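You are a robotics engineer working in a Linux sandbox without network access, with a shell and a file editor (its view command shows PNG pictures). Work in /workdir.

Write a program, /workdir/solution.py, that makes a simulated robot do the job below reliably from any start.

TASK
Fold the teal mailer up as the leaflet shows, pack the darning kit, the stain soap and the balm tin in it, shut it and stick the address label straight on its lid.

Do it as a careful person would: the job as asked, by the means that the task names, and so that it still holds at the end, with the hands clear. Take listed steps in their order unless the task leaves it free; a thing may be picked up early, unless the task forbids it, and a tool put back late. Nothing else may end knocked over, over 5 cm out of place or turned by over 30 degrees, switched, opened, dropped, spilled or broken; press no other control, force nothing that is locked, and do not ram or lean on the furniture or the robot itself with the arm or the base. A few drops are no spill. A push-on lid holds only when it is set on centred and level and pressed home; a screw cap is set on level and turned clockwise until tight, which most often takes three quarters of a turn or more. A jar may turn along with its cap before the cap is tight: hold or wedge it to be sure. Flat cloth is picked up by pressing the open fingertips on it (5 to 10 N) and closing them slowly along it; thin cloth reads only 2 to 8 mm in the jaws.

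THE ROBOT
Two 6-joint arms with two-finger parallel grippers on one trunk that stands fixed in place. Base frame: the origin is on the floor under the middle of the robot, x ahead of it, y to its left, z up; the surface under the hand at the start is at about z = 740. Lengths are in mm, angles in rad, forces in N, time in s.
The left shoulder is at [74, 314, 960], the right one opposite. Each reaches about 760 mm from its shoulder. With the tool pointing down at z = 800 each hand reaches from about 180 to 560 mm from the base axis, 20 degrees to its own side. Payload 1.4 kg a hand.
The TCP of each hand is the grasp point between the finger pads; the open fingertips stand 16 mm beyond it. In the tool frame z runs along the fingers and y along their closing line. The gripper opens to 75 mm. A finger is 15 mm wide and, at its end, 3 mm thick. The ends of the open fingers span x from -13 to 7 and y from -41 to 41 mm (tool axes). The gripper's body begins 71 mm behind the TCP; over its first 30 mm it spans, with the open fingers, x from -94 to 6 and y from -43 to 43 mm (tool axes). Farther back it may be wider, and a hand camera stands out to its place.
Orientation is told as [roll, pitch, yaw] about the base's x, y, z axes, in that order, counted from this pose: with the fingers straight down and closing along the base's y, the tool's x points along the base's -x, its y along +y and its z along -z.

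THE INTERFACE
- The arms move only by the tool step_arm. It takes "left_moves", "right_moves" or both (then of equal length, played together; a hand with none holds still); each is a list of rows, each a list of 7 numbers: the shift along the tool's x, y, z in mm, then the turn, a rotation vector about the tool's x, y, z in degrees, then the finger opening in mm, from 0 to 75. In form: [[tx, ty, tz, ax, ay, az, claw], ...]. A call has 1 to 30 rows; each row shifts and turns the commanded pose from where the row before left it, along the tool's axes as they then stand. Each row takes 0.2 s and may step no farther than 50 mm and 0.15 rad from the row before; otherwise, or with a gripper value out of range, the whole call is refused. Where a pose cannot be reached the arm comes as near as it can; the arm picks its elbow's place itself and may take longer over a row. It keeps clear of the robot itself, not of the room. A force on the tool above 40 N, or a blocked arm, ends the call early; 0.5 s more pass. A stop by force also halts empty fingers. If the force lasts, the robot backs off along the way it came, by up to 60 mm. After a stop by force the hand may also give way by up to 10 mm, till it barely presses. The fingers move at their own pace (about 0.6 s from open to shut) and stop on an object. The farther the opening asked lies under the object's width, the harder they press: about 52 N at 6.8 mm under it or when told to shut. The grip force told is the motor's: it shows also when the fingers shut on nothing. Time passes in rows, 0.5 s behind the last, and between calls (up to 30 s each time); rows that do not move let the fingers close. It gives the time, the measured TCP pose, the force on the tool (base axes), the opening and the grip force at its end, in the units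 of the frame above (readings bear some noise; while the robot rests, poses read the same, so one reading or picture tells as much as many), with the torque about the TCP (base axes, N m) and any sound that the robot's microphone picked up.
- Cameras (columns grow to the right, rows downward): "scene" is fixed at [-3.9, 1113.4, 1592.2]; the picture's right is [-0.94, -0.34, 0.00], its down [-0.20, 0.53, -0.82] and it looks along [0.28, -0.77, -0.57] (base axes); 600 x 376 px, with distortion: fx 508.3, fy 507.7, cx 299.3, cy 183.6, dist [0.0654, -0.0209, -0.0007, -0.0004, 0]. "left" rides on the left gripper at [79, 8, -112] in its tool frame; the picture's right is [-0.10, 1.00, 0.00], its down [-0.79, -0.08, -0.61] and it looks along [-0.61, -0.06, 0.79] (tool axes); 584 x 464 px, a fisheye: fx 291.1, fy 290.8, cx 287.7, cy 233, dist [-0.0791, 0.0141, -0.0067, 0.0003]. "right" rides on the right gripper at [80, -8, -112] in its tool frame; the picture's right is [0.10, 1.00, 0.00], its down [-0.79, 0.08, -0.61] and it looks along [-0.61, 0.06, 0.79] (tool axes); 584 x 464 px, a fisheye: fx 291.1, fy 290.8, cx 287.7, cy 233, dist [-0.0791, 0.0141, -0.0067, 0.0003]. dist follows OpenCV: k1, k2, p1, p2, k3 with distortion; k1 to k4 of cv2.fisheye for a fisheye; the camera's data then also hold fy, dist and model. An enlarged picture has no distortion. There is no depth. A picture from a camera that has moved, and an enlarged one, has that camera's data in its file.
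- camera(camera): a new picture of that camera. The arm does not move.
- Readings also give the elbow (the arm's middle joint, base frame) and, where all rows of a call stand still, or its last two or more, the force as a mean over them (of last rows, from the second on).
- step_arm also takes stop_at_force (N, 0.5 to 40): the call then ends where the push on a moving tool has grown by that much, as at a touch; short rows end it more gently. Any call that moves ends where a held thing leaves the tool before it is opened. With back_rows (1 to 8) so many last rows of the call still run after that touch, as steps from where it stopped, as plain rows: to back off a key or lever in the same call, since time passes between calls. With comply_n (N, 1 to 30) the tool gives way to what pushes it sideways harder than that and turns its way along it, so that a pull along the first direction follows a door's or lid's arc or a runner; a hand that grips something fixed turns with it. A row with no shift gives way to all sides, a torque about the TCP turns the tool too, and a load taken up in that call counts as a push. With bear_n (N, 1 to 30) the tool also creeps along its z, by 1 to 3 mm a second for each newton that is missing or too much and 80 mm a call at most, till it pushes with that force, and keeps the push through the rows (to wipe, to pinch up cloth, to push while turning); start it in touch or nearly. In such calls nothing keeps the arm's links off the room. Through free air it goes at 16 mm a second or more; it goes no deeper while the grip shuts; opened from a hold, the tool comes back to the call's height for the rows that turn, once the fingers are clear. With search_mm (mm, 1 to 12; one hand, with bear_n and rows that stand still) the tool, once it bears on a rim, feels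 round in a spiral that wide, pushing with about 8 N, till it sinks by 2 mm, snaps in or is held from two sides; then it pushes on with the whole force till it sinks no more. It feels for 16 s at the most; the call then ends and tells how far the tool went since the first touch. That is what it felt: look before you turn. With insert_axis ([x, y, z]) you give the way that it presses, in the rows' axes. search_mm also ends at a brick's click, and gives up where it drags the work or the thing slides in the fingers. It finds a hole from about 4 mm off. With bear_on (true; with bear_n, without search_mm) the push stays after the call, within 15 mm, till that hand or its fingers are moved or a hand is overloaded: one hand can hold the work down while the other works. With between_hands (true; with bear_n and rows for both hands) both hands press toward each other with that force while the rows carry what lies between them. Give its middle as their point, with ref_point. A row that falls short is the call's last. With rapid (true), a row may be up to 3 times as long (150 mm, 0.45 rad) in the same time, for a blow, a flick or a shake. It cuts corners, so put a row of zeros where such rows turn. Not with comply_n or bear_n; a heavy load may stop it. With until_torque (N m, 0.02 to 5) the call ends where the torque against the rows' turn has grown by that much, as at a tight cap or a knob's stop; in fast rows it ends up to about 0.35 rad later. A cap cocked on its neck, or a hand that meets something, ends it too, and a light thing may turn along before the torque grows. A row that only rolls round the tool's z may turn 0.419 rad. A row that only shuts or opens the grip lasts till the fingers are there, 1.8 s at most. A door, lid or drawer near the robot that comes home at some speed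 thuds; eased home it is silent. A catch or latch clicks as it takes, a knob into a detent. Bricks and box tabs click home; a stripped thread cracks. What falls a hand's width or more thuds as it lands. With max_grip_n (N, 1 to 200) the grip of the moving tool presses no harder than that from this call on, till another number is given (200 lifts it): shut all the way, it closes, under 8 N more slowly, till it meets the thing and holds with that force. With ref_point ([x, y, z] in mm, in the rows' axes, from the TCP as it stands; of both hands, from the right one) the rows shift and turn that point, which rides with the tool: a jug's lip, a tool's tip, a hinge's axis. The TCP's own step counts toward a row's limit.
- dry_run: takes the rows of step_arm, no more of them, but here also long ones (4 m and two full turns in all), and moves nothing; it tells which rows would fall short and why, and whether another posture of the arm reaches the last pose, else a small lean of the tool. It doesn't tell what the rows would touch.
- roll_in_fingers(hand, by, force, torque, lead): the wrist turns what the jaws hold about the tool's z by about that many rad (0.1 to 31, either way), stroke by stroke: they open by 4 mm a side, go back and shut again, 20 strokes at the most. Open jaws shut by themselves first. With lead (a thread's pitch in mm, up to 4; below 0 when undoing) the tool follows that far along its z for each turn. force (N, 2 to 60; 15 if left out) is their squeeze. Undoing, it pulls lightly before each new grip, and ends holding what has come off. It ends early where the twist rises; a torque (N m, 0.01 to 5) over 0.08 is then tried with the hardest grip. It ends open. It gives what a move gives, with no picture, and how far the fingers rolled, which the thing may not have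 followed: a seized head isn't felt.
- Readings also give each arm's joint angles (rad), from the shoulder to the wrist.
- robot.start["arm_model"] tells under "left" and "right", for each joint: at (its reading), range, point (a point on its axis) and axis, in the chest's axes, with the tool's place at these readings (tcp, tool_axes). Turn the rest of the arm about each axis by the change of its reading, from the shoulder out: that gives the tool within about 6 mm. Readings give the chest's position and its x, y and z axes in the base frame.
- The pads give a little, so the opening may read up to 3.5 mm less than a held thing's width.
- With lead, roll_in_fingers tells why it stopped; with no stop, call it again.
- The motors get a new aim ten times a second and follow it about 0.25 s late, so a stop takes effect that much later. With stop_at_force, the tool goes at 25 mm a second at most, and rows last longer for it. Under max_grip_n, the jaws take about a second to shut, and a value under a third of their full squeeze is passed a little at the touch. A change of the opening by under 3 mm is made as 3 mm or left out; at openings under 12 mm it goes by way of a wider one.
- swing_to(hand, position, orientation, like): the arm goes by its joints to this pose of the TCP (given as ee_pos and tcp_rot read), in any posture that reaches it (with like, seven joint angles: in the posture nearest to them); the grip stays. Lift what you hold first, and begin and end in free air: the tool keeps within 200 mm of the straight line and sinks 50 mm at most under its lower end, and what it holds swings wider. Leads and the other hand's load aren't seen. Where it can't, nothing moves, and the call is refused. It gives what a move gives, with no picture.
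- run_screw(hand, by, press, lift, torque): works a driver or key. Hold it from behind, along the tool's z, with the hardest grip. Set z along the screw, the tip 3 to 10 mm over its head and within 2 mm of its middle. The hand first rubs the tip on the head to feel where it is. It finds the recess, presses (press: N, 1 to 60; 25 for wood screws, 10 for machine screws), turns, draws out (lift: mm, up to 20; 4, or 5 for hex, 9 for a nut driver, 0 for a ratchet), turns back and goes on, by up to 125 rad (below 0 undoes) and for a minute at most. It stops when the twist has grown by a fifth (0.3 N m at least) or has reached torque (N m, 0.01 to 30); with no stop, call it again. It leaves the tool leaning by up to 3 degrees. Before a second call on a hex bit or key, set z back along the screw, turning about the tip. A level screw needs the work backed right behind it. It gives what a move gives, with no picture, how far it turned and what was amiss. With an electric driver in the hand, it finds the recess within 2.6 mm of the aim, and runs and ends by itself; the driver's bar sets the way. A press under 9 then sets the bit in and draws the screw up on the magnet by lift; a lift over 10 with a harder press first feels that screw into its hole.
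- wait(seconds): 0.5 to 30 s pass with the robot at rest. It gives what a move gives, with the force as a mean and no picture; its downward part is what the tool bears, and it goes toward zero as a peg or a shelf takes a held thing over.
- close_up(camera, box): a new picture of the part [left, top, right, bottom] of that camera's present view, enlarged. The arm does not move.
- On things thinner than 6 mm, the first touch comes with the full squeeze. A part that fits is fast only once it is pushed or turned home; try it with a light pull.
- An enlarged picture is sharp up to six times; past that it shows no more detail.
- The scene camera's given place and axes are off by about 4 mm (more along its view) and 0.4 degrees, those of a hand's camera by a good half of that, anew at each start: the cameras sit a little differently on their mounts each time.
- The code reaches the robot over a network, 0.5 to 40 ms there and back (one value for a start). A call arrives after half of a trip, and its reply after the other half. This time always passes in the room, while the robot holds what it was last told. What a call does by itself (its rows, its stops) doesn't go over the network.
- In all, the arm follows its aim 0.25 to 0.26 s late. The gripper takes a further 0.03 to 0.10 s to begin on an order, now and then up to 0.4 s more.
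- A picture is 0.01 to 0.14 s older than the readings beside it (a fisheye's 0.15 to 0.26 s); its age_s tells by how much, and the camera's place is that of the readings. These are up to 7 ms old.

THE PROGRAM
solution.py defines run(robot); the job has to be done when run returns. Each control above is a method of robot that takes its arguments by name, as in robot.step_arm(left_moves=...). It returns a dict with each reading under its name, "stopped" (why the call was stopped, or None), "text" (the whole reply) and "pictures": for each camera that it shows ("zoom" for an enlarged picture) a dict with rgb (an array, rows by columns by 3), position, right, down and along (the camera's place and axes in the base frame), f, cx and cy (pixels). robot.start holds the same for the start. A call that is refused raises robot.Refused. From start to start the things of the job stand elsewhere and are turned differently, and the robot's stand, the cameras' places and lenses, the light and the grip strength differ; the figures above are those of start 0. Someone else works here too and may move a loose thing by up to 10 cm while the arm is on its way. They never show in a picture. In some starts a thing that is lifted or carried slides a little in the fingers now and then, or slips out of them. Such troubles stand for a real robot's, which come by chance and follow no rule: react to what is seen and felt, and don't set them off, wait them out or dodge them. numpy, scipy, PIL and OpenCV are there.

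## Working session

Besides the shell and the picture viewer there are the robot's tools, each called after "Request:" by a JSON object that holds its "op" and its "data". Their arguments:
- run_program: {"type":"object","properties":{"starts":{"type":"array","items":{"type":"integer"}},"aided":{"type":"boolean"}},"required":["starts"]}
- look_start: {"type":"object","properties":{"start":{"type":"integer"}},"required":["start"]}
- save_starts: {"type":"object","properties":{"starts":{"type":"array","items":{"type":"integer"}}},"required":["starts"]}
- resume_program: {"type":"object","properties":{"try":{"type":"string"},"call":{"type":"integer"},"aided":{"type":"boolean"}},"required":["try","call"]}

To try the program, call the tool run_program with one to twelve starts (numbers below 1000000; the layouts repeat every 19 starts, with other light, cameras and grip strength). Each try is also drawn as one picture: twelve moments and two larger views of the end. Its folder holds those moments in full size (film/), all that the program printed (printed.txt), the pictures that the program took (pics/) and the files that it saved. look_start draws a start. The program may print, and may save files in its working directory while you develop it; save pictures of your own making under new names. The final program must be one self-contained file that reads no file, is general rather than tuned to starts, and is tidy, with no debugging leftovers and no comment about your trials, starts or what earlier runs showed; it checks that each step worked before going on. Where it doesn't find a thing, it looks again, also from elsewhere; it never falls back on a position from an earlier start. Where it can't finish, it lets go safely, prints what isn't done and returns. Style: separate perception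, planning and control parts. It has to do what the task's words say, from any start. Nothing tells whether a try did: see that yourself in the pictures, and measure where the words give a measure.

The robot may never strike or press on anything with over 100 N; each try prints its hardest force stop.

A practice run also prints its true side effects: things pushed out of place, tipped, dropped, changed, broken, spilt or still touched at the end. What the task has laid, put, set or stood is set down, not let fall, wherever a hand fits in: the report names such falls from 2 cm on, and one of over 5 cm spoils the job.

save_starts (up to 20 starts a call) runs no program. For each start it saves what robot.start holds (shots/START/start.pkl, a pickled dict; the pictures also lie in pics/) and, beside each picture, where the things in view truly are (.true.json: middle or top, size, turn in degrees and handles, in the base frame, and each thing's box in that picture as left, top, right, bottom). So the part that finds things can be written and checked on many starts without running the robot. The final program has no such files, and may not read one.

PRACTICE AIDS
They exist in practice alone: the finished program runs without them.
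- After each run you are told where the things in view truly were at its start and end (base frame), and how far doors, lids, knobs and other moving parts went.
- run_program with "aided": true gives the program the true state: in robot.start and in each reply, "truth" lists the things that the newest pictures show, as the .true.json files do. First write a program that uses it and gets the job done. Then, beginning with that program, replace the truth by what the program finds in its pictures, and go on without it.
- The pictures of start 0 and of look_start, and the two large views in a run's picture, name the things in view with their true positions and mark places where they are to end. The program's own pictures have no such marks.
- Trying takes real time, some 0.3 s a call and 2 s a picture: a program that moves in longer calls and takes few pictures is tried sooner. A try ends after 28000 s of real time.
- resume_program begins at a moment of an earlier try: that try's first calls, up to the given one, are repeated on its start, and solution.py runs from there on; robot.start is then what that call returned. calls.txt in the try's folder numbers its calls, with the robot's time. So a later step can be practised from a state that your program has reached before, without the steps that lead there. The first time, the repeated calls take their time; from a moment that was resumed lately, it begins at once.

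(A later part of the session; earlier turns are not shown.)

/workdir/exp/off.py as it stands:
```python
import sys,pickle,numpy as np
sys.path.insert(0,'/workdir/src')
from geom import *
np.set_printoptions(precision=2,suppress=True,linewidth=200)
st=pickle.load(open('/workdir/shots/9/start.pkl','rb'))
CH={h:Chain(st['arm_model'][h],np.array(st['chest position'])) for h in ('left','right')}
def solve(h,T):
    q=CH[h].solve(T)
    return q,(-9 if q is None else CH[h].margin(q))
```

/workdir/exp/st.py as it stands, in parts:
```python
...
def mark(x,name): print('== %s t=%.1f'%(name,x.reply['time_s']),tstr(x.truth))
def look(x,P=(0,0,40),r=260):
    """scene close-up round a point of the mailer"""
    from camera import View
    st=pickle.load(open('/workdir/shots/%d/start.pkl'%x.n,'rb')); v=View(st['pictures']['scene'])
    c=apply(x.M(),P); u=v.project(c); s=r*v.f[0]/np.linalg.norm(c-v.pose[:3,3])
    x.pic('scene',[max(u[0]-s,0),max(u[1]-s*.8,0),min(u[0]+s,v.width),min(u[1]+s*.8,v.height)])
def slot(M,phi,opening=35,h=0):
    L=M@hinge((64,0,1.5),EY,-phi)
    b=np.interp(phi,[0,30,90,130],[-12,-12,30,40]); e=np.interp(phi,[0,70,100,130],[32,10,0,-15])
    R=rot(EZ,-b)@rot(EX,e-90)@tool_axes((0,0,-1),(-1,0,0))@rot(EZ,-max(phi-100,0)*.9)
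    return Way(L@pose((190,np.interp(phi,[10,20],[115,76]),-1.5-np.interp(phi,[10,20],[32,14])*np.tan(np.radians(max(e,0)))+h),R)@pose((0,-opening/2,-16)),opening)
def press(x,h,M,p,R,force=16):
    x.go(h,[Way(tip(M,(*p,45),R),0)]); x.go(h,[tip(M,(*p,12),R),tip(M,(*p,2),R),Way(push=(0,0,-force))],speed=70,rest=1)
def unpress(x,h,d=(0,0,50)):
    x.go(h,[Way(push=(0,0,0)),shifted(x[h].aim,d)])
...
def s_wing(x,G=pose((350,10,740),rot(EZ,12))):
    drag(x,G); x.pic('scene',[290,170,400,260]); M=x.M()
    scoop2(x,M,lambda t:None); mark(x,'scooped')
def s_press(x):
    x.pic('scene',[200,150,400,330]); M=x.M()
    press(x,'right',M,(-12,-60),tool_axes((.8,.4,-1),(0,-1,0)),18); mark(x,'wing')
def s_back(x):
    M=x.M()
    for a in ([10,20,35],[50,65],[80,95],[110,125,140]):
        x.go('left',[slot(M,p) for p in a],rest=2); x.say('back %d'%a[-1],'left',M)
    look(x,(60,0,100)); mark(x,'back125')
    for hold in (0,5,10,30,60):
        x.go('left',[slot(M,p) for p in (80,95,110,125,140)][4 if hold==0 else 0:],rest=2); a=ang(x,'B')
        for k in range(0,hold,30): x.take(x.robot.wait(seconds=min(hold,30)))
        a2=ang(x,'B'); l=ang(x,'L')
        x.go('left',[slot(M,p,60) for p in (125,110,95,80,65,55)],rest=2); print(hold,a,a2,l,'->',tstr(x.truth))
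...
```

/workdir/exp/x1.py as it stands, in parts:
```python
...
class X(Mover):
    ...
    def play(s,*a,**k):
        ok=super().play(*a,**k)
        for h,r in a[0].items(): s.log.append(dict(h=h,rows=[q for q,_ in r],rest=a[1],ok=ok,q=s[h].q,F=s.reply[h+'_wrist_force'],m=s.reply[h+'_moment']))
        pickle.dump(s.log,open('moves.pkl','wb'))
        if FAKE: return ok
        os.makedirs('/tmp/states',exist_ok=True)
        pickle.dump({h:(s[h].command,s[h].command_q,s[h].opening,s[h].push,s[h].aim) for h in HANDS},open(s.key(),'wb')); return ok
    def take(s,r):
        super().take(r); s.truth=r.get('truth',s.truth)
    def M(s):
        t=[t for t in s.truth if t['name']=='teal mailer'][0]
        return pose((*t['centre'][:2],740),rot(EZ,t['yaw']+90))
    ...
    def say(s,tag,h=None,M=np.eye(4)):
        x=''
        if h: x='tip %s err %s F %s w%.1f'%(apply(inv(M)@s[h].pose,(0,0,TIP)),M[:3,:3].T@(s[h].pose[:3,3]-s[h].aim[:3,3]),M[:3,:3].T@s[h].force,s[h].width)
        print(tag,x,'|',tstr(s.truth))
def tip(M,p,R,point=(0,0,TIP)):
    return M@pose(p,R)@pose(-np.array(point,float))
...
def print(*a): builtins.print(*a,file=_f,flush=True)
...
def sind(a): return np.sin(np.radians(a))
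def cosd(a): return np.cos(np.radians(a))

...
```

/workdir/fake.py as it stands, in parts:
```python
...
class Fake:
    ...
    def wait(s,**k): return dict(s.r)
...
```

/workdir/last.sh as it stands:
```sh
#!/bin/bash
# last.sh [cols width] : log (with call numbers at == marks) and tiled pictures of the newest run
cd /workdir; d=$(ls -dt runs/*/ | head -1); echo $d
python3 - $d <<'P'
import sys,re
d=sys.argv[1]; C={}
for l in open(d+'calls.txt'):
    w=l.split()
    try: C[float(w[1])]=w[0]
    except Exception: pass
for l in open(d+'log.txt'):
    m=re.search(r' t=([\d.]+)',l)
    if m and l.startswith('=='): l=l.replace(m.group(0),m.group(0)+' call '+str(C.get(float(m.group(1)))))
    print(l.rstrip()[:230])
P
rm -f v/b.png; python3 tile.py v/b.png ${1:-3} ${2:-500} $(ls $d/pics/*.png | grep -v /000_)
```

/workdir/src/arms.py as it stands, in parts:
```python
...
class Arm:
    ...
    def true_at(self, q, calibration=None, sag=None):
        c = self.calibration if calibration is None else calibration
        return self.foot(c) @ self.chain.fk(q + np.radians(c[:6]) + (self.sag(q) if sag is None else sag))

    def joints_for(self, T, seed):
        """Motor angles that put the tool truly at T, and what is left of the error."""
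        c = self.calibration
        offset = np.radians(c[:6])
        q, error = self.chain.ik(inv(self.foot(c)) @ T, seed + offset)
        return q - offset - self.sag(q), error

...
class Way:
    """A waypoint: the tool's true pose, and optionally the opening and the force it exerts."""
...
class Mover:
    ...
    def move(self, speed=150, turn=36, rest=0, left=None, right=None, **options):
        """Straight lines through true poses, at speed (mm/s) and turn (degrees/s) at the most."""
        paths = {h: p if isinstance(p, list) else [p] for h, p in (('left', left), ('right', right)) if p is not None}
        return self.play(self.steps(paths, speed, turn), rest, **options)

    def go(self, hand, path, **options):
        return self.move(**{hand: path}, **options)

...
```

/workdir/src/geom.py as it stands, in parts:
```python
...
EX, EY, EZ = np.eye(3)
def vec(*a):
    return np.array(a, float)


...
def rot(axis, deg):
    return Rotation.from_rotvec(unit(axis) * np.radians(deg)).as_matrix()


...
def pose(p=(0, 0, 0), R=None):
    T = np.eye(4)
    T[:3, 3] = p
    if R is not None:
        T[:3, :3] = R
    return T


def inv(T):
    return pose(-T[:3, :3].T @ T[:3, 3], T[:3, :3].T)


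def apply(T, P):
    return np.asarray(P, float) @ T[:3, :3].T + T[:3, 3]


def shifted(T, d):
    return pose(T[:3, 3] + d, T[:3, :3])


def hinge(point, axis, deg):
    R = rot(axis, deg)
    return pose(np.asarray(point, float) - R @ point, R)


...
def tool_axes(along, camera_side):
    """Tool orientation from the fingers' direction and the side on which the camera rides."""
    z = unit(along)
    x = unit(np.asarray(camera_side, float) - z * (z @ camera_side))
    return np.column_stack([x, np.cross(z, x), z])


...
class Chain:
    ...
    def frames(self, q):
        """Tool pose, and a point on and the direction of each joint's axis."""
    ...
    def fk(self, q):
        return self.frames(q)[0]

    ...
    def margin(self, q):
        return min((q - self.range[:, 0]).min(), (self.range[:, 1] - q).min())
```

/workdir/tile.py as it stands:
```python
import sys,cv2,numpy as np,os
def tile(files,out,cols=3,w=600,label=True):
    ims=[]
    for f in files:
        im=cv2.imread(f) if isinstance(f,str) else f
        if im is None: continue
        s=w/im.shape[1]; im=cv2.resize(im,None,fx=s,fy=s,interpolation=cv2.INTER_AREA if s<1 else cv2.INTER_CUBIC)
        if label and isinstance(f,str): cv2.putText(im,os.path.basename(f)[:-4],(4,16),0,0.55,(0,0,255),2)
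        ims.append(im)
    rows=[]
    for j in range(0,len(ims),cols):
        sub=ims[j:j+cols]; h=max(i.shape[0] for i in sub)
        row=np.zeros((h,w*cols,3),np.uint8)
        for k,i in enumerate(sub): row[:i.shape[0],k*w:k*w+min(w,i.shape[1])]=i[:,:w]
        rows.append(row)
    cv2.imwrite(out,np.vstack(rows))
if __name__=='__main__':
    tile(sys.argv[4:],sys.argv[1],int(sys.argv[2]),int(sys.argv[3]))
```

```bash
cd /workdir && python3 - <<'E'
s=open('/workdir/exp/st.py').read()
s=s[:s.index('def s_back(x)')]
s=s.replace("[-12,-12,30,40]","[-12,-12,40,48]").replace("pose((190,np.interp","pose((np.interp(phi,[10,60],[197,213]),np.interp")
s+='''
def lidgrip(M,B,phi,opening=0,out=0,b=48):
    L=M@hinge((64,0,1.5),EY,-B)@hinge((132.5,0,1.5),EY,B-phi)
    return Way(L@pose((213,76,0),rot(EZ,-b)@rot(EX,-90)@tool_axes((0,0,-1),(-1,0,0)))@pose((0,0,-16-out)),opening)
def s_back(x,G=pose((385,-15,740),rot(EZ,5))):
    M=x.M()
    x.go('left',[slot(M,p) for p in (10,20,35,50,65,80,95)]+[lidgrip(M,95,102,30),lidgrip(M,102,110,0)],rest=3); x.say('grip','left',M)
    unpress(x,'right',(-20,-60,25)); x.go('right',shifted(x['right'].aim,(0,-130,40)))
    x.goal=G; x.go('left',[lidgrip(G,112,120),lidgrip(G,122,130)],speed=60,turn=20,rest=2); x.say('moved','left',G); mark(x,'leaning')
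def s_iron(x):
    look(x,(0,0,60)); M=x.M(); G=pose((385,-15,740),rot(EZ,5))
    RV=tool_axes((0,0.5,-1),(0,-1,0))
    def top(phi,r=58,off=0,f=0): return Way(tip(G,apply(hinge((64,0,1.5),EY,-phi),(64+r,-10,-off)),RV),0,f*G[:3,:3]@vec(-sind(phi),0,cosd(phi)))
    x.go('right',[tip(G,(60,-200,130),RV),tip(G,(60,-10,130),RV),top(122,off=25),top(122,off=2)],rest=1); x.say('on','right',G)
    for Bs in ((135,150),(165,178)):
        x.move(right=[top(B,f=10) for B in Bs],left=[lidgrip(G,B,130) for B in Bs],speed=50,rest=2); x.say('down','right',G); x.say('    ','left',G)
    x.take(x.robot.wait(seconds=15)); look(x,(0,0,60))
    Bs=(165,150,135,122)
    x.move(right=[top(B,f=(B-122)/10) for B in Bs],left=[lidgrip(G,B,130) for B in Bs],speed=50)
    x.go('right',[top(122,off=25),tip(G,(60,-10,130),RV),tip(G,(60,-200,130),RV)]); x.say('free','left',G)
    x.go('left',[lidgrip(G,115,110),lidgrip(G,100,90),lidgrip(G,88,72)],rest=2); x.say('up','left',G); mark(x,'ironed')
    x.go('left',[lidgrip(G,88,72,60)],rest=3); look(x,(0,0,60)); x.say('open','left',G)
'''
open('/workdir/exp/st.py','w').write(s)
E
cat > solution.py <<'E'
import sys; sys.path.insert(0,'/workdir/exp')
from st import *
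def run(robot):
    x=X(robot)
    if FAKE: s_wing(x); s_press(x)
    s_back(x); s_iron(x)
E
sed -i 's/^    M=x.M()\n    x.go(.left.,\[slot/XX/' exp/st.py; python3 fake.py
```

```text
ok 33 calls 57 s
```

Request:
{"op": "resume_program", "data": {"try": "025_start9", "call": 19, "aided": true}}

```text
start 9: the program ran to its end; ended at 74 s after 15 calls; force stops 0; side effects: none; picture: runs/028_start9/film.png
truly, at the start (base frame, mm): teal mailer middle [436.0, 37.0, 741.0], turned -104.0 degrees; darning kit middle [434.0, 381.0, 748.0], turned -53.0 degrees; teal mailer inside top [440.0, 36.0, 743.0], turned -104.0 degrees; stain soap middle [655.0, 276.0, 748.0], turned -172.0 degrees; balm tin middle [629.0, 367.0, 748.0], turned 85.0 degrees; address label middle [432.0, -355.0, 815.0], turned -90.0 degrees; teal mailer left front ear middle [373.0, 185.0, 741.0], turned to -0.0 degrees (shut 90.0, open 0.0); label feeder middle [470.0, -354.0, 777.0], turned -90.0 degrees; teal mailer left wall top middle [478.0, 207.0, 741.0], turned to 0.0 degrees (shut 90.0, open 0.0); teal mailer left inner wall middle [486.0, 243.0, 741.0], turned to 0.0 degrees (shut 90.0, open 0.0); teal mailer left outer wall middle [469.0, 171.0, 741.0], turned to 0.0 degrees (shut 90.0, open 0.0); teal mailer front wall middle [341.0, 60.0, 741.0], turned to 0.0 degrees (shut 90.0, open 0.0); teal mailer right inner wall middle [385.0, -168.0, 741.0], turned to 0.0 degrees (shut 90.0, open 0.0); teal mailer left back ear middle [560.0, 139.0, 741.0], turned to 0.0 degrees (shut 90.0, open 0.0); teal mailer right wall top middle [394.0, -133.0, 741.0], turned to 0.0 degrees (shut 90.0, open 0.0); teal mailer right front ear middle [311.0, -65.0,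 741.0], turned to -0.0 degrees (shut 90.0, open 0.0)
truly, at the end (base frame, mm): teal mailer middle [377.0, -26.0, 742.0], turned -85.0 degrees; darning kit middle [434.0, 381.0, 748.0], turned -53.0 degrees; teal mailer inside top [381.0, -25.0, 743.0], turned -85.0 degrees; stain soap middle [655.0, 276.0, 748.0], turned -172.0 degrees; balm tin middle [629.0, 367.0, 748.0], turned 85.0 degrees; address label middle [432.0, -355.0, 815.0], turned -90.0 degrees; teal mailer left lid wing middle [465.0, 100.0, 868.0], turned to 5.5 degrees (shut 90.0, open 0.0); teal mailer right lid wing middle [487.0, -134.0, 868.0], turned to 0.1 degrees (shut 90.0, open 0.0); teal mailer lid middle [477.0, -17.0, 867.0], turned to -0.9 degrees (shut 90.0, open 0.0); teal mailer tuck flap middle [503.0, -14.0, 956.0], turned to 0.0 degrees (shut 90.0, open 0.0); teal mailer right back ear middle [461.0, -147.0, 773.0], turned to -1.2 degrees (shut 90.0, open 0.0); teal mailer left back ear middle [439.0, 109.0, 773.0], turned to -1.2 degrees (shut 90.0, open 0.0); teal mailer right inner wall middle [395.0, -236.0, 742.0], turned to 0.5 degrees (shut 90.0, open 0.0); teal mailer back wall middle [450.0, -19.0, 774.0], turned to 74.2 degrees (shut 90.0, open 0.0); teal mailer right wall top middle [392.0, -200.0, 742.0], turned to 0.7 degrees (shut 90.0, open 0.0); teal mailer right outer wall middle [389.0, -163.0, 742.0], turned to 0.0 degrees (shut 90.0, open 0.0)
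truly, parts that move: teal mailer left front ear turns from 90 (shut) to 0 (open) degrees: -0 at the start, -0 to 1 on the way, 0.8 at the end; teal mailer left wall top turns from 90 (shut) to 0 (open) degrees: 0 at the start, 0 to 0.1 on the way, 0.1 at the end; teal mailer left inner wall turns from 90 (shut) to 0 (open) degrees: 0 at the start, 0 to 0 on the way, 0 at the end; teal mailer left outer wall turns from 90 (shut) to 0 (open) degrees: 0 at the start, -0.1 to 0.8 on the way, 0 at the end; teal mailer front wall turns from 90 (shut) to 0 (open) degrees: 0 at the start, 0 to 0 on the way, -0 at the end; teal mailer right inner wall turns from 90 (shut) to 0 (open) degrees: 0 at the start, 0 to 0.6 on the way, 0.5 at the end; teal mailer left back ear turns from 90 (shut) to 0 (open) degrees: 0 at the start, -11.4 to 0.1 on the way, -1.2 at the end; teal mailer right wall top turns from 90 (shut) to 0 (open) degrees: 0 at the start, 0 to 0.8 on the way, 0.7 at the end
```

```bash
cd /workdir && ./last.sh 3 500
```

```text
runs/028_start9/
grip tip [ 28.5  79.8 146.6] err [4.8 3.8 1.9] F [2.7 3.5 1.1] w2.5 | [352.0, -3.0, 742.0] 9 t0 B=102.5 L=8.5 lw=5.7 rbe=1.3 ro=0.4 rt=0.8
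moved tip [-20.1  74.8 126.5] err [ 2.8 -1.1  4.1] F [ 0.8 -0.   1.9] w2.3 | [388.0, -29.0, 743.0] 3 t1 L=9.9 lfe=1 lo=0.8 lw=2.6 ri=0.6 rt=0.8
== leaning t=40.9 call 24 [388.0, -29.0, 743.0] 3 t1 L=9.9 lfe=1 lo=0.8 lw=2.6 ri=0.6 rt=0.8
on tip [ 40.  -10.3  51.1] err [ 3.7 -0.3 -1.5] F [4.7 1.8 0.3] w0.0 | [387.0, -29.0, 743.0] 3 t1 B=121 L=8.7 lfe=1 lo=0.7 lw=2.5 rbe=1.3
down tip [ 20.  -13.3  33.9] err [ 5.3 -3.1  2.2] F [ 6.3 -0.6  9.1] w0.0 | [381.0, -31.0, 741.0] 1 t0 B=138.8 L=-6.3 lbe=-5.4 lfe=1 lw=3.5 rbe=-5.4
     tip [-43.6  73.7 109.5] err [ 2.1 -2.  10.7] F [-4.9  6.1  7.6] w2.3 | [381.0, -31.0, 741.0] 1 t0 B=138.8 L=-6.3 lbe=-5.4 lfe=1 lw=3.5 rbe=-5.4
down tip [ 48.3 -14.3  15.2] err [39.9 -4.  10.1] F [ 4.1 -1.   9.6] w0.0 | [390.0, -43.0, 741.0] -1 t0 B=140.9 L=-2.7 lbe=-10 lfe=0.9 lw=8 rbe=-10
     tip [-39.4  64.1 101.2] err [ 14.8 -11.3  32.9] F [-8.1  5.3 13.1] w2.8 | [390.0, -43.0, 741.0] -1 t0 B=140.9 L=-2.7 lbe=-10 lfe=0.9 lw=8 rbe=-10
free tip [-25.3  74.5 121.2] err [-2.4 -1.4 -1.1] F [-0.  -0.1  0.4] w2.2 | [388.0, -29.0, 742.0] 3 t0 L=3.5 lbe=-1.2 lfe=0.8 lw=2 rbe=-1.2 ri=0.6 rt=0.8
up tip [ 94.2  76.8 149.3] err [1.2 0.8 3.3] F [-4.1  0.8 -0.5] w2.2 | [377.0, -25.0, 743.0] 5 t1 B=74.3 L=-0.9 lbe=-1.2 lw=1.6 rbe=-1.2 ri=0.6 rt=0.8
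== ironed t=71.8 call 32 [377.0, -25.0, 743.0] 5 t1 B=74.3 L=-0.9 lbe=-1.2 lw=1.6 rbe=-1.2 ri=0.6 rt=0.8
open tip [ 92.   76.2 146.5] err [-0.7  0.1  0.5] F [-1.6  0.2 -0.3] w59.5 | [377.0, -26.0, 742.0] 5 t0 B=74.2 L=-0.9 lbe=-1.2 lw=5.5 rbe=-1.2 ri=0.5 rt=0.7
```

View /workdir/v/b.png

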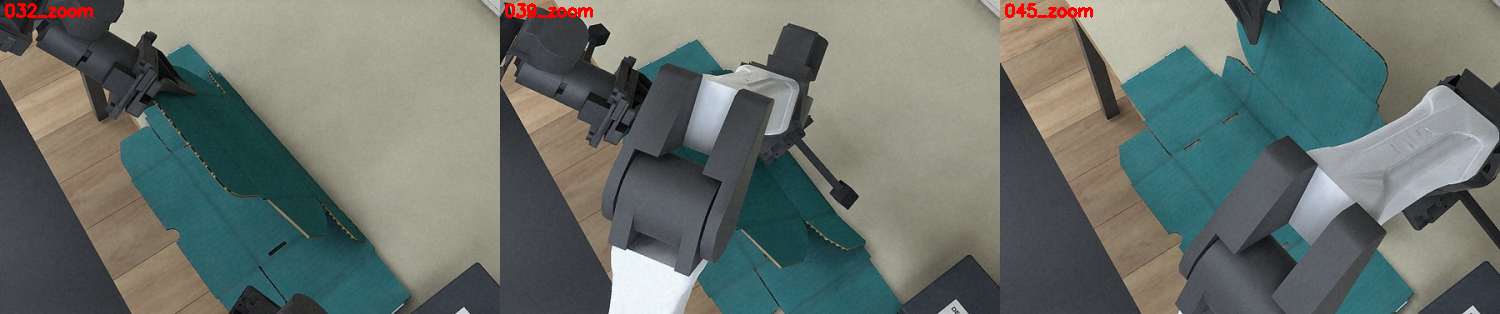

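```bash
cd /workdir
cat > t.py <<'E'
import sys; sys.path.insert(0,'exp')
from off import *
def grip(M,B,phi,r,b):
    L=M@hinge((64,0,1.5),EY,-B)@hinge((132.5,0,1.5),EY,B-phi)
    return L@pose((64+r,76,0),rot(EZ,-b)@rot(EX,-90)@tool_axes((0,0,-1),(-1,0,0)))@pose((0,0,-16))
for b,r in ((48,150),(58,165)):
    for hd in (0,12,24):
      o=''
      for xc in (370,400,430):
        for yc in (-50,-10):
          M=pose((xc,yc,740),rot(EZ,hd))
          f=lambda B,p:solve('left',grip(M,B,p,r,b))[1]
          o+=' (%d,%d) %.2f %.2f'%(xc,yc,f(141,151),solve('left',grip(M@hinge((64,0,0),EY,22),80,80,r,b))[1])
      print(b,r,hd,o.replace('-9.00','X'))
E
python3 t.py
```

```text
48 150 0  (370,-50) 0.05 X (370,-10) -0.14 X (400,-50) 0.10 X (400,-10) -0.04 X (430,-50) 0.17 X (430,-10) 0.06 X
48 150 12  (370,-50) 0.28 X (370,-10) 0.11 X (400,-50) 0.27 X (400,-10) 0.12 X (430,-50) 0.29 X (430,-10) 0.15 X
48 150 24  (370,-50) 0.50 0.58 (370,-10) 0.33 0.48 (400,-50) 0.52 0.44 (400,-10) 0.36 0.34 (430,-50) 0.54 0.20 (430,-10) 0.40 0.10
58 165 0  (370,-50) 0.24 X (370,-10) 0.09 X (400,-50) 0.28 X (400,-10) 0.14 X (430,-50) 0.34 X (430,-10) 0.21 X
58 165 12  (370,-50) 0.44 X (370,-10) 0.27 X (400,-50) 0.46 X (400,-10) 0.30 X (430,-50) 0.50 X (430,-10) 0.34 X
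58 165 24  (370,-50) 0.50 0.13 (370,-10) 0.52 0.08 (400,-50) 0.56 X (400,-10) 0.54 X (430,-50) 0.63 X (430,-10) 0.56 X
```

```bash
cd /workdir && grep -n "" fit0.py | sed -n 1,60p | cut -c1-220
```

```text
1:import sys,pickle; sys.path.insert(0,'src'); sys.path.insert(0,'exp')
2:from camera import *
3:from off import CH
4:np.set_printoptions(precision=2,suppress=True,linewidth=200)
5:# straight segments of the half outline, card on the left hand side irrelevant: (p0,p1,outward normal)
6:SEG=[((-131,14),(-131,96),(-1,0)),((-129,104),(-127,130),(-1,0)),((-125,136),(-114.5,156),(-1,1)),((-110,159),(-73,159),(0,1)),
7:((-60,182),(-58,240),(-1,0)),((-16,243),(16,243),(0,1)),((60,182),(58,240),(1,0)),((110,159),(73,159),(0,1)),((125,136),(114.5,156),(1,1)),((129,112),(127.3,130),(1,0)),
8:((190,150),(225,150),(0,1)),((229.5,146),(246.5,96),(1,.3)),((260,87),(294,87),(0,1)),((316,64),(316,1),(1,0))]
9:def points(off=None):
10:    P=[];N=[];I=[]
11:    for k,(a,b,n) in enumerate(SEG):
12:        a=np.array(a,float);b=np.array(b,float);t=unit(b-a);m=vec(-t[1],t[0]);m*=np.sign(m@n)
13:        c=max(3,int(np.linalg.norm(b-a)/4))
14:        for s in np.linspace(0,1,c):
15:            p=a+s*(b-a)
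16:            if off is not None: p=p+m*(off[k,0]*(1-s)+off[k,1]*s)
17:            for sg in (1,-1): P.append((p[0],sg*p[1],0));N.append((m[0],sg*m[1],0));I.append((k,s))
18:    return np.array(P),np.array(N),np.array(I)
19:def tealness(rgb):
20:    f=rgb.astype(np.float32); return (0.5*(f[...,1]+f[...,2])-f[...,0])
21:def edges(v,F,cam,P,N,rng):
22:    facing=((cam[:3,3]-P)*N).sum(1)>0
23:    Q=P+np.outer(np.where(facing,0.5,3.0),EZ)
24:    uv=v.project(Q,cam); t=v.project(Q+np.cross(EZ,N),cam)-uv; n=np.stack([-t[:,1],t[:,0]],1); n/=np.linalg.norm(n,axis=1)[:,None]
25:    n*=np.sign(((v.project(Q+N,cam)-uv)*n).sum(1))[:,None]
26:    s=np.arange(-rng-3,rng+3.01,0.5); S=uv[:,None]+n[:,None]*s[None,:,None]
27:    f=sample(F,S); L=sample(v.rgb[...,0].astype(np.float32),S)
28:    g=L[:,2:]-L[:,:-2]; g=g[:,5:-5]
29:    ins=f[:,:-12]; out=f[:,12:]
30:    g=np.where((ins>20)&(out<12)&(L[:,12:]>L[:,:-12]+40),g,0)
31:    i=g.argmax(1); r=np.arange(len(P)); ok=(g[r,i]>8)&(i>0)&(i<g.shape[1]-1)&v.inside(uv,6)
32:    i=np.clip(i,1,g.shape[1]-2); a,b,c=g[r,i-1],g[r,i],g[r,i+1]
33:    d=s[6:-6][i]+0.5*0.5*(a-c)/np.minimum(a-2*b+c,-1e-3)
34:    return Q,uv+n*d[:,None],n,ok
35:def fit(v,cam,P,N):
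36:    F=tealness(v.rgb)
37:    for rng in (40,30,20,12,6,4,3,3):
38:        Q,m,n,ok=edges(v,F,cam,P,N,rng)
39:        for it in range(4):
40:            def res(c): return ((v.project(Q[ok],c)-m[ok])*n[ok]).sum(1)
41:            def upd(x): return cam@pose(x[:3],exp_rot(x[3:]/200))
42:            r0=res(cam); J=np.stack([(res(upd(np.eye(6)[k]*.01))-r0)/.01 for k in range(6)],1)
43:            w=1/(1+(r0/max(.5,rng/6))**2)
44:            x=-np.linalg.solve((J.T*w)@J+np.diag([1,1,1,.2,.2,.2])*(rng/10)**2*.5,(J.T*w)@r0); cam=upd(x)
45:    return cam,res(cam),ok,Q,m,n
46:if __name__=='__main__':
47:    off=np.zeros((len(SEG),2))
48:    D={}
49:    for name,c,yaw in (('007_start9',(436,37),-14),('007_start6',(407,39),-19)):
50:        D[name]=(pickle.load(open(f'runs/{name}/log.pkl','rb')),pose((*c,740),rot(EZ,yaw)))
51:    for rep in range(4):
52:        P,N,I=points(off); acc=[[] for _ in SEG]; out={}
53:        for name,(L,M) in D.items():
54:            out[name]=[]
55:            for e in L:
56:                v=View(e['pic']); cam,r,ok,Q,m,n=fit(v,inv(M)@v.pose,P,N)
57:                good=ok.sum()>120 and np.median(np.abs(r))<0.8
58:                if good:
59:                    sc=((v.project(Q+N,cam)-v.project(Q,cam))*n).sum(1)[ok]
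60:                    for (k,s),rr,ss in zip(I[ok],r,sc):
```

```bash
cd /workdir && cat > src/mailer.py <<'E'
import numpy as np
from geom import *

TABLE = 740.0
CARD = 3.0
SIDE = {'left': 1, 'right': -1}


def both_halves(half):
    return half + [(x, -y) for x, y in half[::-1]]


def cut_pattern():
    """The blank's panels: name -> (parent, point on the crease, its axis, outline), in the flat blank's frame."""
    ear = [(65.5, 100), (66, 155), (70, 159), (113, 159), (127, 133), (129, 100)]
    panels = {
        'base': (None, (0, 0), EY, both_halves([(-64, 103), (64, 103)])),
        'front': ('base', (-64, 0), EY, both_halves([(-121, 0), (-124, 7), (-131, 10), (-131, 100), (-64, 100)])),
        'back': ('base', (64, 0), -EY, both_halves([(64, 100), (132.5, 100)])),
        'lid': ('back', (132.5, 0), -EY, both_halves([(132.5, 92), (255, 92)])),
        'tuck': ('lid', (255, 0), -EY, both_halves([(255, 87), (296, 87), (310, 81), (316, 67)])),
    }
    for side, s in SIDE.items():
        for name, parent, y, outline in (
                ('front ear', 'front', 100, [(-x, y) for x, y in ear]),
                ('back ear', 'back', 100, ear),
                ('wing', 'lid', 92, [(134, 92), (138, 107), (150, 123), (170, 139.5), (186, 149.5), (227, 150), (248, 92)]),
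                ('outer', 'base', 103, [(-64, 103), (-64, 171), (64, 171), (64, 103)]),
                ('top', side + ' outer', 171, [(-62, 171), (-62, 178), (62, 178), (62, 171)]),
                ('inner', side + ' top', 178, [(-60, 178), (-58, 242.6), (58, 242.6), (60, 178)])):
            panels[f'{side} {name}'] = (parent, (0, s * y), s * EX, [(x, s * y) for x, y in outline])
    return {name: (parent, vec(*point, CARD / 2), axis, np.array([(*p, CARD / 2) for p in outline], float))
            for name, (parent, point, axis, outline) in panels.items()}


PANELS = cut_pattern()


def panel_pose(name, folds):
    """Where the folds (degrees, by panel) take a panel of the flat blank."""
    parent, point, axis, _ = PANELS[name]
    if parent is None:
        return np.eye(4)
    return panel_pose(parent, folds) @ hinge(point, axis, folds.get(name, 0.0))
E
cat > exp/clear.py <<'E'
from mailer import *
import cv2
def hand_balls(w):
    B=[]
    for s in (1,-1):
        for z,x0,t in ((-15,-30,9),(-28,-46,13),(-42,-66,17),(-58,-90,22)):
            for x in np.linspace(7-t/2,x0+t/2,max(2,int((7-x0)/t)+1)): B.append((x,s*(w/2+t/2)*(1 if w<40 else (w/2+t*.35)/(w/2+t/2)),z,t/2))
    B+=[(x,y,-86,16) for x in (-80,-56,-32,-9) for y in (-28,0,28)]
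    B+=[(-44,0,z,31) for z in (-115,-140,-166)]+[(-75,0,-166,30)]
    B+=[(79,0,-112,19),(25,0,-100,6),(50,0,-106,6)]
    return np.array(B,float)
def balls(arm,q=None,w=None):
    q=arm.q if q is None else q
    T,P,A=arm.chain.frames(q); H=hand_balls(arm.opening if w is None else w); Tt=arm.true_at(q); D=Tt@inv(T)
    L=[(*(P[4]+(P[3]-P[4])*s),33) for s in (.5,1)]+[(*(P[3]+(P[2]-P[3])*s),36) for s in np.linspace(0,1,8)]+[(*(P[2]+(P[1]-P[2])*s),40) for s in np.linspace(0,.8,5)]
    L=np.array(L)
    return np.r_[np.c_[apply(Tt,H[:,:3]),H[:,3]],np.c_[apply(D,L[:,:3]),L[:,3]]]
def part(i):
    n=len(hand_balls(0)); return 'finger' if i<n-19 else 'body' if i<n-7 else 'motor' if i<n-3 else 'cam' if i<n else 'wrist' if i<n+3 else 'arm'
def between(a,b):
    d=np.linalg.norm(a[:,None,:3]-b[None,:,:3],axis=2)-a[:,None,3]-b[None,:,3]; i,j=np.unravel_index(d.argmin(),d.shape); return d[i,j],part(i)+'-'+part(j)
def to_box(b,T,half):
    p=np.abs(apply(inv(T),b[:,:3]))-half; d=np.linalg.norm(np.maximum(p,0),axis=1)+np.minimum(p.max(1),0)-b[:,3]; return d.min(),part(d.argmin())
def to_panel(b,M,folds,name):
    p=apply(inv(M@panel_pose(name,folds)),b[:,:3]); O=PANELS[name][3][:,:2].astype(np.float32)
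    e=np.array([max(0,-cv2.pointPolygonTest(O,(float(u),float(v)),True)) for u,v in p[:,:2]])
    d=np.hypot(e,p[:,2]-1.5)-1.5-b[:,3]; return d.min(),part(d.argmin())
def report(x,M=None,folds=None,lim=12,q=None):
    B={h:balls(x[h],None if q is None else q.get(h)) for h in SIDE}; o=[]
    d,p=between(B['left'],B['right'])
    if d<lim+8: o.append('arms %s %.0f'%(p,d))
    for h,b in B.items():
        d,p=to_box(b[:-5],pose((50,0,889)),vec(100,420,30))
        if d<lim: o.append('%s %s beam %.0f'%(h,p,d))
        d=b[:,2]-b[:,3]-740
        if d.min()<3: o.append('%s %s table %.0f'%(h,part(d.argmin()),d.min()))
        for n in PANELS if folds is not None else ():
            d,p=to_panel(b,M,folds,n)
            if d<(lim if p!='finger' else 2): o.append('%s %s/%s %.0f'%(h,p,n,d))
    return o
E
python3 - <<'E'
s=open('/workdir/exp/x1.py').read()
s=s.replace("        if FAKE: return ok\n","""        if FAKE:
            import clear,inspect
            seen={}
            for i in range(0,len(next(iter(a[0].values())))):
                for o in clear.report(s,q={h:s[h].joints_for(r[i][1].T,r[i][0])[0] for h,r in a[0].items()}):
                    k,d=o.rsplit(' ',1); seen[k]=min(seen.get(k,99),float(d))
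            if seen: builtins.print([(f.function,f.lineno) for f in inspect.stack() if f.function.startswith('s_')][:1],seen)
            return ok
""")
s=s.replace("    def M(s):","""    def clear(s,tag,M,**folds):
        if FAKE:
            import clear; builtins.print(tag,clear.report(s,M,{k.replace('_',' '):v for k,v in folds.items()}))
    def M(s):""")
open('/workdir/exp/x1.py','w').write(s)
s=open('/workdir/exp/st.py').read()
s=s[:s.index('def s_back(x,')]+'''G0=pose((372,0,740),rot(EZ,22))
def s_back(x,G=G0):
    M=x.M()
    x.go('left',[slot(M,p) for p in (10,20,35,50,65,80,95)]+[lidgrip(M,95,102,30),lidgrip(M,102,110,0)],rest=3); x.say('grip','left',M); x.clear('grip',M,back=102,lid=8)
    unpress(x,'right',(-20,-60,25)); x.go('right',shifted(x['right'].aim,(0,-130,40)))
    x.goal=G; x.go('left',[lidgrip(G,112,120),lidgrip(G,126,135),lidgrip(G,141,150),Way(push=(0,0,-3))],speed=60,turn=20,rest=2); x.say('over','left',G)
    x.clear('over',G,back=140,lid=9); look(x,(0,0,60)); x.take(x.robot.wait(seconds=30)); x.say('held','left',G)
    x.go('left',[Way(push=(0,0,0)),lidgrip(G,120,125),lidgrip(G,100,102),lidgrip(G,78,78)],rest=2); x.say('up','left',G); mark(x,'back done')
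def s_front(x,G=G0):
    x.goal=G
    x.go('left',[lidgrip(G@hinge((64,0,0),EY,t),70,70) for t in (0,12,24)],rest=2); x.say('tipped','left',G)
    RF=tool_axes((.55,.3,-1),(0,-1,0)); YF=-50
    x.go('right',[Way(tip(G,(-170,YF-40,50),RF),0),tip(G,(-165,YF,12),RF),tip(G,(-114,YF,3),RF)],rest=1); x.say('under','right',G)
    x.clear('under',G@hinge((64,0,0),EY,15),back=65)
    x.go('left',[lidgrip(G,70,70),lidgrip(G,70,70,50),lidgrip(G,70,70,50,out=80)],rest=1); look(x,(0,0,60)); mark(x,'leans')
def s_front2(x,G=G0):
    RF=tool_axes((.55,.3,-1),(0,-1,0)); YF=-50; M=x.M()
    RP=tool_axes((-.05,-.7,-1),(-.5,1,0))
    x.go('left',[tip(M,(-10,130,130),RP)])
    press(x,'left',M,(5,55),RP,18); x.say('press','left',M); x.clear('press',M,back=74,front=30); M=x.M()
    def w(a,r=50,off=4): return tip(M,apply(hinge((-64,0,1.5),EY,a),(-64-r,YF,-off)),RF)
    for A in ((30,50,70),(90,110),(130,145)):
        x.go('right',[w(a) for a in A],speed=70,rest=2); x.say('front','right',M); x.clear('f%d'%A[-1],M,back=74,front=min(A[-1],140))
    x.go('right',Way(push=M[:3,:3]@vec(4,0,-5)),rest=2); x.say('front','right',M); look(x,(0,0,60))
    x.take(x.robot.wait(seconds=30))
    x.go('right',[Way(push=(0,0,0))]+[w(a) for a in (120,95,70)]+[w(60,60,15),tip(M,(-130,-110,120),RF)],speed=100,rest=2); mark(x,'front done'); look(x,(0,0,60))
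'''
open('/workdir/exp/st.py','w').write(s)
E
cat > solution.py <<'E'
import sys; sys.path.insert(0,'/workdir/exp')
from st import *
def run(robot):
    x=X(robot)
    if FAKE: s_wing(x); s_press(x)
    s_back(x); s_front(x); s_front2(x)
E
python3 fake.py
```

```text
[('s_back', 45)] {'right wrist beam': 12.0, 'right finger table': -40.0}
grip ['left finger/lid -3', 'left finger/tuck -3', 'left finger/left wing -3', 'right wrist beam 12', 'right finger table -40', 'right finger/front -10', 'right finger/right front ear -6']
[('s_back', 47)] {'left motor beam': -41.0}
over ['left motor beam -47', 'left finger/lid -1', 'left finger/tuck -10', 'left finger/left wing -3']
[('s_back', 49)] {'left motor beam': -41.0}
FAIL Trouble('the left hand cannot reach [492. 142. 867.] [ 0.1  1.2  0.6  1.6  0.6 -0.9]') [('solution.py', 6), ('st.py', 52)]
```

```bash
cd /workdir && python3 - <<'E'
s=open('/workdir/exp/clear.py').read()
s=s.replace("q=arm.q if q is None else q","q=arm.joints_for(arm.aim,arm.q)[0] if q is None else q")
s+='''
class Ideal:
    def __init__(s,ch): s.chain=ch; s.opening=0
    def true_at(s,q): return s.chain.fk(q)
def quality(ch,T,w=0):
    """joint margin (rad), beam clearance, table clearance"""
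    q=ch.solve(T)
    if q is None: return -9,0,0
    b=balls(Ideal(ch),q,w); return ch.margin(q),to_box(b[:-5],pose((50,0,889)),vec(100,420,30))[0],(b[:,2]-b[:,3]-740).min()
'''
open('/workdir/exp/clear.py','w').write(s)
E
cat > t.py <<'E'
import sys; sys.path.insert(0,'exp')
from off import *
from clear import quality
def grip(M,B,phi,r,b,Y=76):
    L=M@hinge((64,0,1.5),EY,-B)@hinge((132.5,0,1.5),EY,B-phi)
    return L@pose((64+r,Y,0),rot(EZ,-b)@rot(EX,-90)@tool_axes((0,0,-1),(-1,0,0)))@pose((0,0,-16))
for b,r in ((35,130),(48,150)):
  for yc in (-60,-20,20):
    for hd in (-10,0,10,20):
      o=''
      for xc in (380,410,440,470):
          M=pose((xc,yc,740),rot(EZ,hd))
          o+=' %d: %5.2f %4.0f |'%(xc,*quality(CH['left'],grip(M,141,150,r,b))[:2])
      print(b,yc,hd,o)
E
python3 t.py
```

```text
35 -60 -10  380: -0.02   11 | 410:  0.11   38 | 440:  0.23   67 | 470:  0.33   93 |
35 -60 0  380: -0.15  -19 | 410: -0.03    7 | 440:  0.07   34 | 470:  0.17   62 |
35 -60 10  380: -0.13  -40 | 410: -0.05  -16 | 440:  0.03    9 | 470:  0.11   35 |
35 -60 20  380:  0.01  -44 | 410:  0.04  -33 | 440:  0.09   -8 | 470:  0.14   17 |
35 -20 -10  380: -0.05    6 | 410:  0.10   35 | 440:  0.23   65 | 470:  0.35   93 |
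35 -20 0  380: -0.27  -25 | 410: -0.12    1 | 440:  0.01   29 | 470:  0.13   58 |
35 -20 10  380: -0.31  -47 | 410: -0.20  -22 | 440: -0.08    4 | 470:  0.02   30 |
35 -20 20  380: -0.18  -45 | 410: -0.12  -38 | 440: -0.05  -14 | 470:  0.03   12 |
35 20 -10  380: -0.00    4 | 410:  0.16   34 | 440:  0.30   64 | 470:  0.42   94 |
35 20 0  380: -0.38  -32 | 410: -0.17   -3 | 440: -0.01   26 | 470:  0.12   55 |
35 20 10  380: -0.53  -47 | 410: -0.34  -29 | 440: -0.18   -2 | 470: -0.04   26 |
35 20 20  380: -0.42  -46 | 410: -0.31  -44 | 440: -0.19  -20 | 470: -0.08    6 |
48 -60 -10  380:  0.11  -14 | 410:  0.20    7 | 440:  0.29   33 | 470:  0.38   60 |
48 -60 0  380:  0.15  -20 | 410:  0.20  -12 | 440:  0.26    9 | 470:  0.32   34 |
48 -60 10  380:  0.30  -30 | 410:  0.31  -16 | 440:  0.34   -4 | 470:  0.37   18 |
48 -60 20  380:  0.47  -41 | 410:  0.50  -25 | 440:  0.50   -8 | 470:  0.51    9 |
48 -20 -10  380:  0.01  -16 | 410:  0.14    3 | 440:  0.25   29 | 470:  0.35   56 |
48 -20 0  380: -0.00  -20 | 410:  0.08  -15 | 440:  0.17    4 | 470:  0.25   30 |
48 -20 10  380:  0.15  -30 | 410:  0.17  -17 | 440:  0.22   -9 | 470:  0.27   13 |
48 -20 20  380:  0.31  -41 | 410:  0.35  -25 | 440:  0.38  -11 | 470:  0.39    5 |
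48 20 -10  380: -0.06  -15 | 410:  0.11    0 | 440:  0.22   26 | 470:  0.34   54 |
48 20 0  380: -0.19  -20 | 410: -0.04  -18 | 440:  0.09   -0 | 470:  0.20   25 |
48 20 10  380: -0.05  -30 | 410:  0.02  -18 | 440:  0.09  -13 | 470:  0.17    7 |
48 20 20  380:  0.15  -41 | 410:  0.20  -25 | 440:  0.24  -14 | 470:  0.27   -0 |
```

```bash
cd /workdir && python3 - <<'E'
s=open('/workdir/t.py').read()
s=s[:s.index('for b,r in')]+'''
for b,r in ((28,130),(35,130)):
  for yc in (-30,30):
    for hd in (0,10,20,30):
      o=''
      for xc in (340,370,400,430):
          M=pose((xc,yc,740),rot(EZ,hd))
          from geom import tool_axes
          RF=tool_axes((.55,.3,-1),(0,-1,0)); T=M@pose((-150,-50,5),RF)@pose((0,0,-16))
          o+=' %d: %5.2f R %5.2f %4.0f |'%(xc,quality(CH['left'],grip(M@hinge((64,0,0),EY,24),70,70,r,b))[0],*quality(CH['right'],T)[:2])
      print(b,yc,hd,o)
'''
open('/workdir/t.py','w').write(s)
E
python3 t.py
```

```text
28 -30 0  340: -9.00 R  0.36  -59 | 370: -9.00 R  0.37  -41 | 400: -9.00 R  0.41  -24 | 430: -9.00 R  0.46    6 |
28 -30 10  340:  0.31 R  0.18  -57 | 370:  0.25 R  0.21  -38 | 400: -9.00 R  0.27  -16 | 430: -9.00 R  0.33   14 |
28 -30 20  340:  0.32 R  0.05  -41 | 370:  0.32 R  0.11  -31 | 400:  0.32 R  0.19   -1 | 430:  0.32 R  0.28   29 |
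28 -30 30  340:  0.37 R  0.00  -33 | 370:  0.37 R  0.09   -9 | 400:  0.37 R  0.19   21 | 430:  0.37 R  0.30   51 |
28 30 0  340: -9.00 R  0.61  -59 | 370: -9.00 R  0.62  -41 | 400: -9.00 R  0.65  -24 | 430: -9.00 R  0.69    6 |
28 30 10  340:  0.07 R  0.42  -57 | 370: -9.00 R  0.45  -38 | 400: -9.00 R  0.49  -16 | 430: -9.00 R  0.54   14 |
28 30 20  340:  0.31 R  0.27  -41 | 370:  0.31 R  0.32  -31 | 400:  0.31 R  0.38   -1 | 430:  0.15 R  0.45   29 |
28 30 30  340:  0.32 R  0.19  -33 | 370:  0.32 R  0.26   -9 | 400:  0.32 R  0.34   21 | 430:  0.32 R  0.43   51 |
35 -30 0  340: -9.00 R  0.36  -59 | 370: -9.00 R  0.37  -41 | 400: -9.00 R  0.41  -24 | 430: -9.00 R  0.46    6 |
35 -30 10  340:  0.14 R  0.18  -57 | 370: -9.00 R  0.21  -38 | 400: -9.00 R  0.27  -16 | 430: -9.00 R  0.33   14 |
35 -30 20  340:  0.39 R  0.05  -41 | 370:  0.39 R  0.11  -31 | 400:  0.39 R  0.19   -1 | 430: -9.00 R  0.28   29 |
35 -30 30  340:  0.41 R  0.00  -33 | 370:  0.41 R  0.09   -9 | 400:  0.41 R  0.19   21 | 430:  0.41 R  0.30   51 |
35 30 0  340: -9.00 R  0.61  -59 | 370: -9.00 R  0.62  -41 | 400: -9.00 R  0.65  -24 | 430: -9.00 R  0.69    6 |
35 30 10  340: -0.16 R  0.42  -57 | 370: -9.00 R  0.45  -38 | 400: -9.00 R  0.49  -16 | 430: -9.00 R  0.54   14 |
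35 30 20  340:  0.38 R  0.27  -41 | 370:  0.25 R  0.32  -31 | 400:  0.03 R  0.38   -1 | 430: -9.00 R  0.45   29 |
35 30 30  340:  0.39 R  0.19  -33 | 370:  0.39 R  0.26   -9 | 400:  0.39 R  0.34   21 | 430:  0.39 R  0.43   51 |
```

```bash
cd /workdir && cat rect.py | head -30; python3 tile.py v/a.png 3 520 shots/{3,5,17,18,13,7}/pics/000_scene.png
```

```text
import json,numpy as np,cv2
def proj(cam,P):
    d=P-np.array(cam['position']); x=d@np.array(cam['right']); y=d@np.array(cam['down']); z=d@np.array(cam['along'])
    f=cam['f']; fy=cam.get('fy',f)
    if cam.get('model')=='fisheye':
        r=np.hypot(x,y)+1e-9; th=np.arctan2(r,z); k=cam['dist']; t=th*(1+k[0]*th**2+k[1]*th**4+k[2]*th**6+k[3]*th**8); a=x/r*t;b=y/r*t
    else:
        a=x/z;b=y/z
        if 'dist' in cam:
            k1,k2,p1,p2,k3=cam['dist']; r2=a*a+b*b; s=1+k1*r2+k2*r2**2+k3*r2**3
            a,b=a*s+2*p1*a*b+p2*(r2+2*a*a),b*s+p1*(r2+2*b*b)+2*p2*a*b
    return np.stack([f*a+cam['cx'],fy*b+cam['cy']],-1)
def rect(cam,img,c,a,xr,yr,s,z=743):
    X=np.arange(xr[1],xr[0],-1/s); Y=np.arange(yr[1],yr[0],-1/s); YY,XX=np.meshgrid(Y,X)
    P=np.stack([c[0]+XX*np.cos(a)-YY*np.sin(a),c[1]+XX*np.sin(a)+YY*np.cos(a),XX*0+z],-1)
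    uv=proj(cam,P).astype(np.float32)
    return cv2.remap(img,uv[...,0],uv[...,1],cv2.INTER_LINEAR)
if __name__=='__main__':
    import pickle
    ims=[]
    for i in range(19):
        s=pickle.load(open(f'shots/{i}/start.pkl','rb')); cam=s['pictures']['scene']
        im=rect(cam,cam['rgb'][:,:,::-1].copy(),(0,0),0,(0,1000),(-650,650),0.28,740)
        cv2.putText(im,str(i),(5,20),0,.7,(0,0,255),2)
        for x in range(100,1000,100): cv2.line(im,(175,int((1000-x)*.28)),(189,int((1000-x)*.28)),(0,0,255),1)
        ims.append(im)
    ims.append(ims[0]*0)
    cv2.imwrite('v/a.png',np.vstack([np.hstack(ims[j:j+5]) for j in range(0,20,5)]))
```

View /workdir/v/a.png

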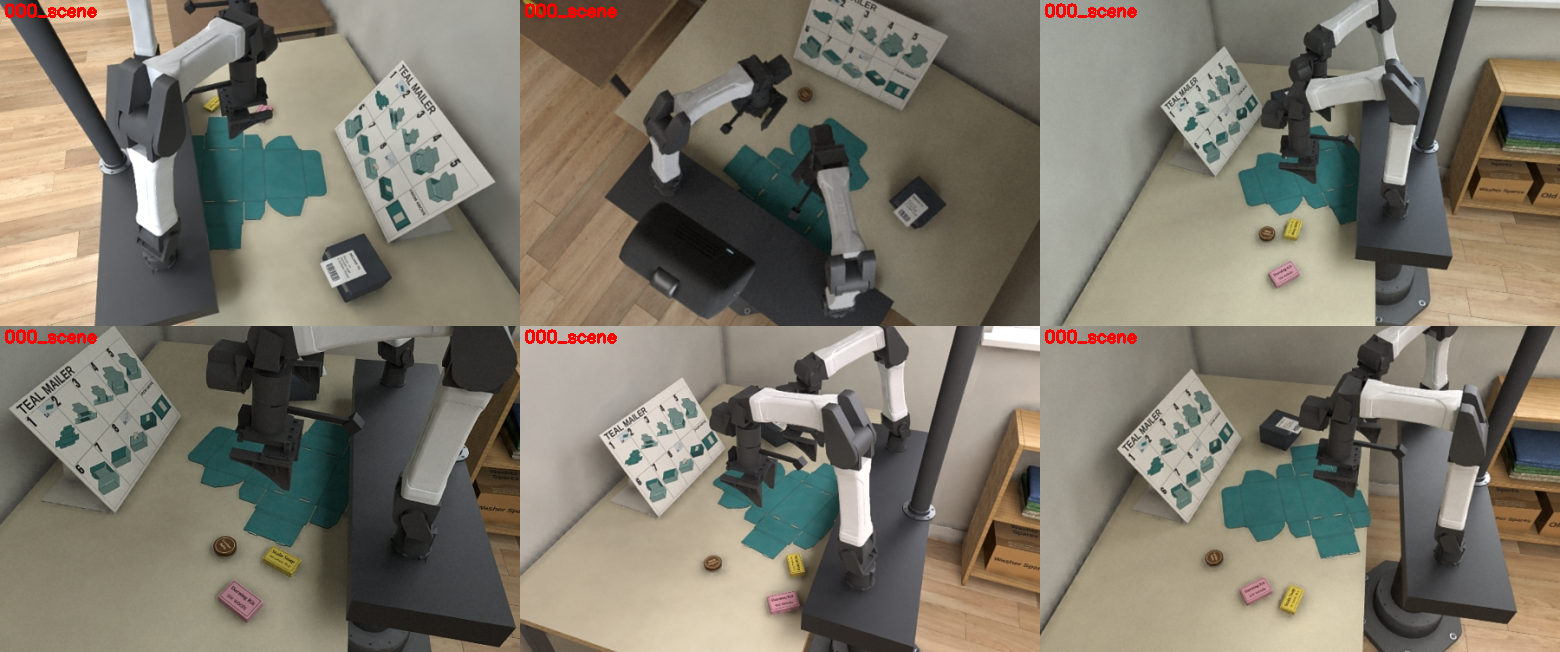

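```bash
cd /workdir && python3 - <<'E'
s=open('/workdir/exp/st.py').read()
s=s.replace("out=0,b=48","out=0,b=33").replace("pose((213,76,0)","pose((194,76,0)").replace("[197,213]","[197,194]").replace("[-12,-12,40,48]","[-12,-12,28,33]")
s=s.replace("G0=pose((372,0,740),rot(EZ,22))\ndef s_back(x,G=G0):","G0=pose((420,10,740),rot(EZ,27))\ndef s_back(x,G=pose((435,15,740),rot(EZ,-8))):")
s=s.replace("x.go('left',[lidgrip(G@hinge((64,0,0),EY,t),70,70) for t in (0,12,24)],rest=2)","x.go('left',[lidgrip(G,78,78)]+[lidgrip(G@hinge((64,0,0),EY,t),70,70) for t in (12,24)],rest=2,speed=80,turn=20)")
open('/workdir/exp/st.py','w').write(s)
E
python3 fake.py
```

```text
grip ['left finger/lid -3', 'left finger/tuck -1', 'left finger/left wing -3']
over ['left finger/lid -3', 'left finger/tuck -1', 'left finger/left wing -3']
FAIL Trouble('the left hand cannot reach [527.  92. 877.] [ 0.2  1.3  0.2  1.7  0.6 -1.5]') [('solution.py', 6), ('st.py', 49)]
```

```bash
cd /workdir && python3 - <<'E'
s=open('/workdir/exp/st.py').read()
s=s.replace("lidgrip(G,100,102),lidgrip(G,78,78)],rest=2)","lidgrip(G,100,102)],rest=2)").replace("x.go('left',[lidgrip(G,78,78)]+","x.go('left',[lidgrip(G,98,100),lidgrip(G,78,78)]+")
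open('/workdir/exp/st.py','w').write(s)
E
python3 fake.py
```

```text
grip ['left finger/lid -3', 'left finger/tuck -1', 'left finger/left wing -3']
over ['left finger/lid -3', 'left finger/tuck -1', 'left finger/left wing -3']
under ['left finger/lid 0', 'left finger/tuck -1', 'left finger/left wing -6', 'right finger/front 0']
press ['left body/lid 2', 'left body/left wing 12', 'right finger/front -2']
f70 ['left body/lid 2', 'left body/left wing 12']
f110 ['left body/lid 2', 'left body/left wing 12']
f145 ['left body/lid 2', 'left body/left wing 12']
ok 39 calls 71 s
```

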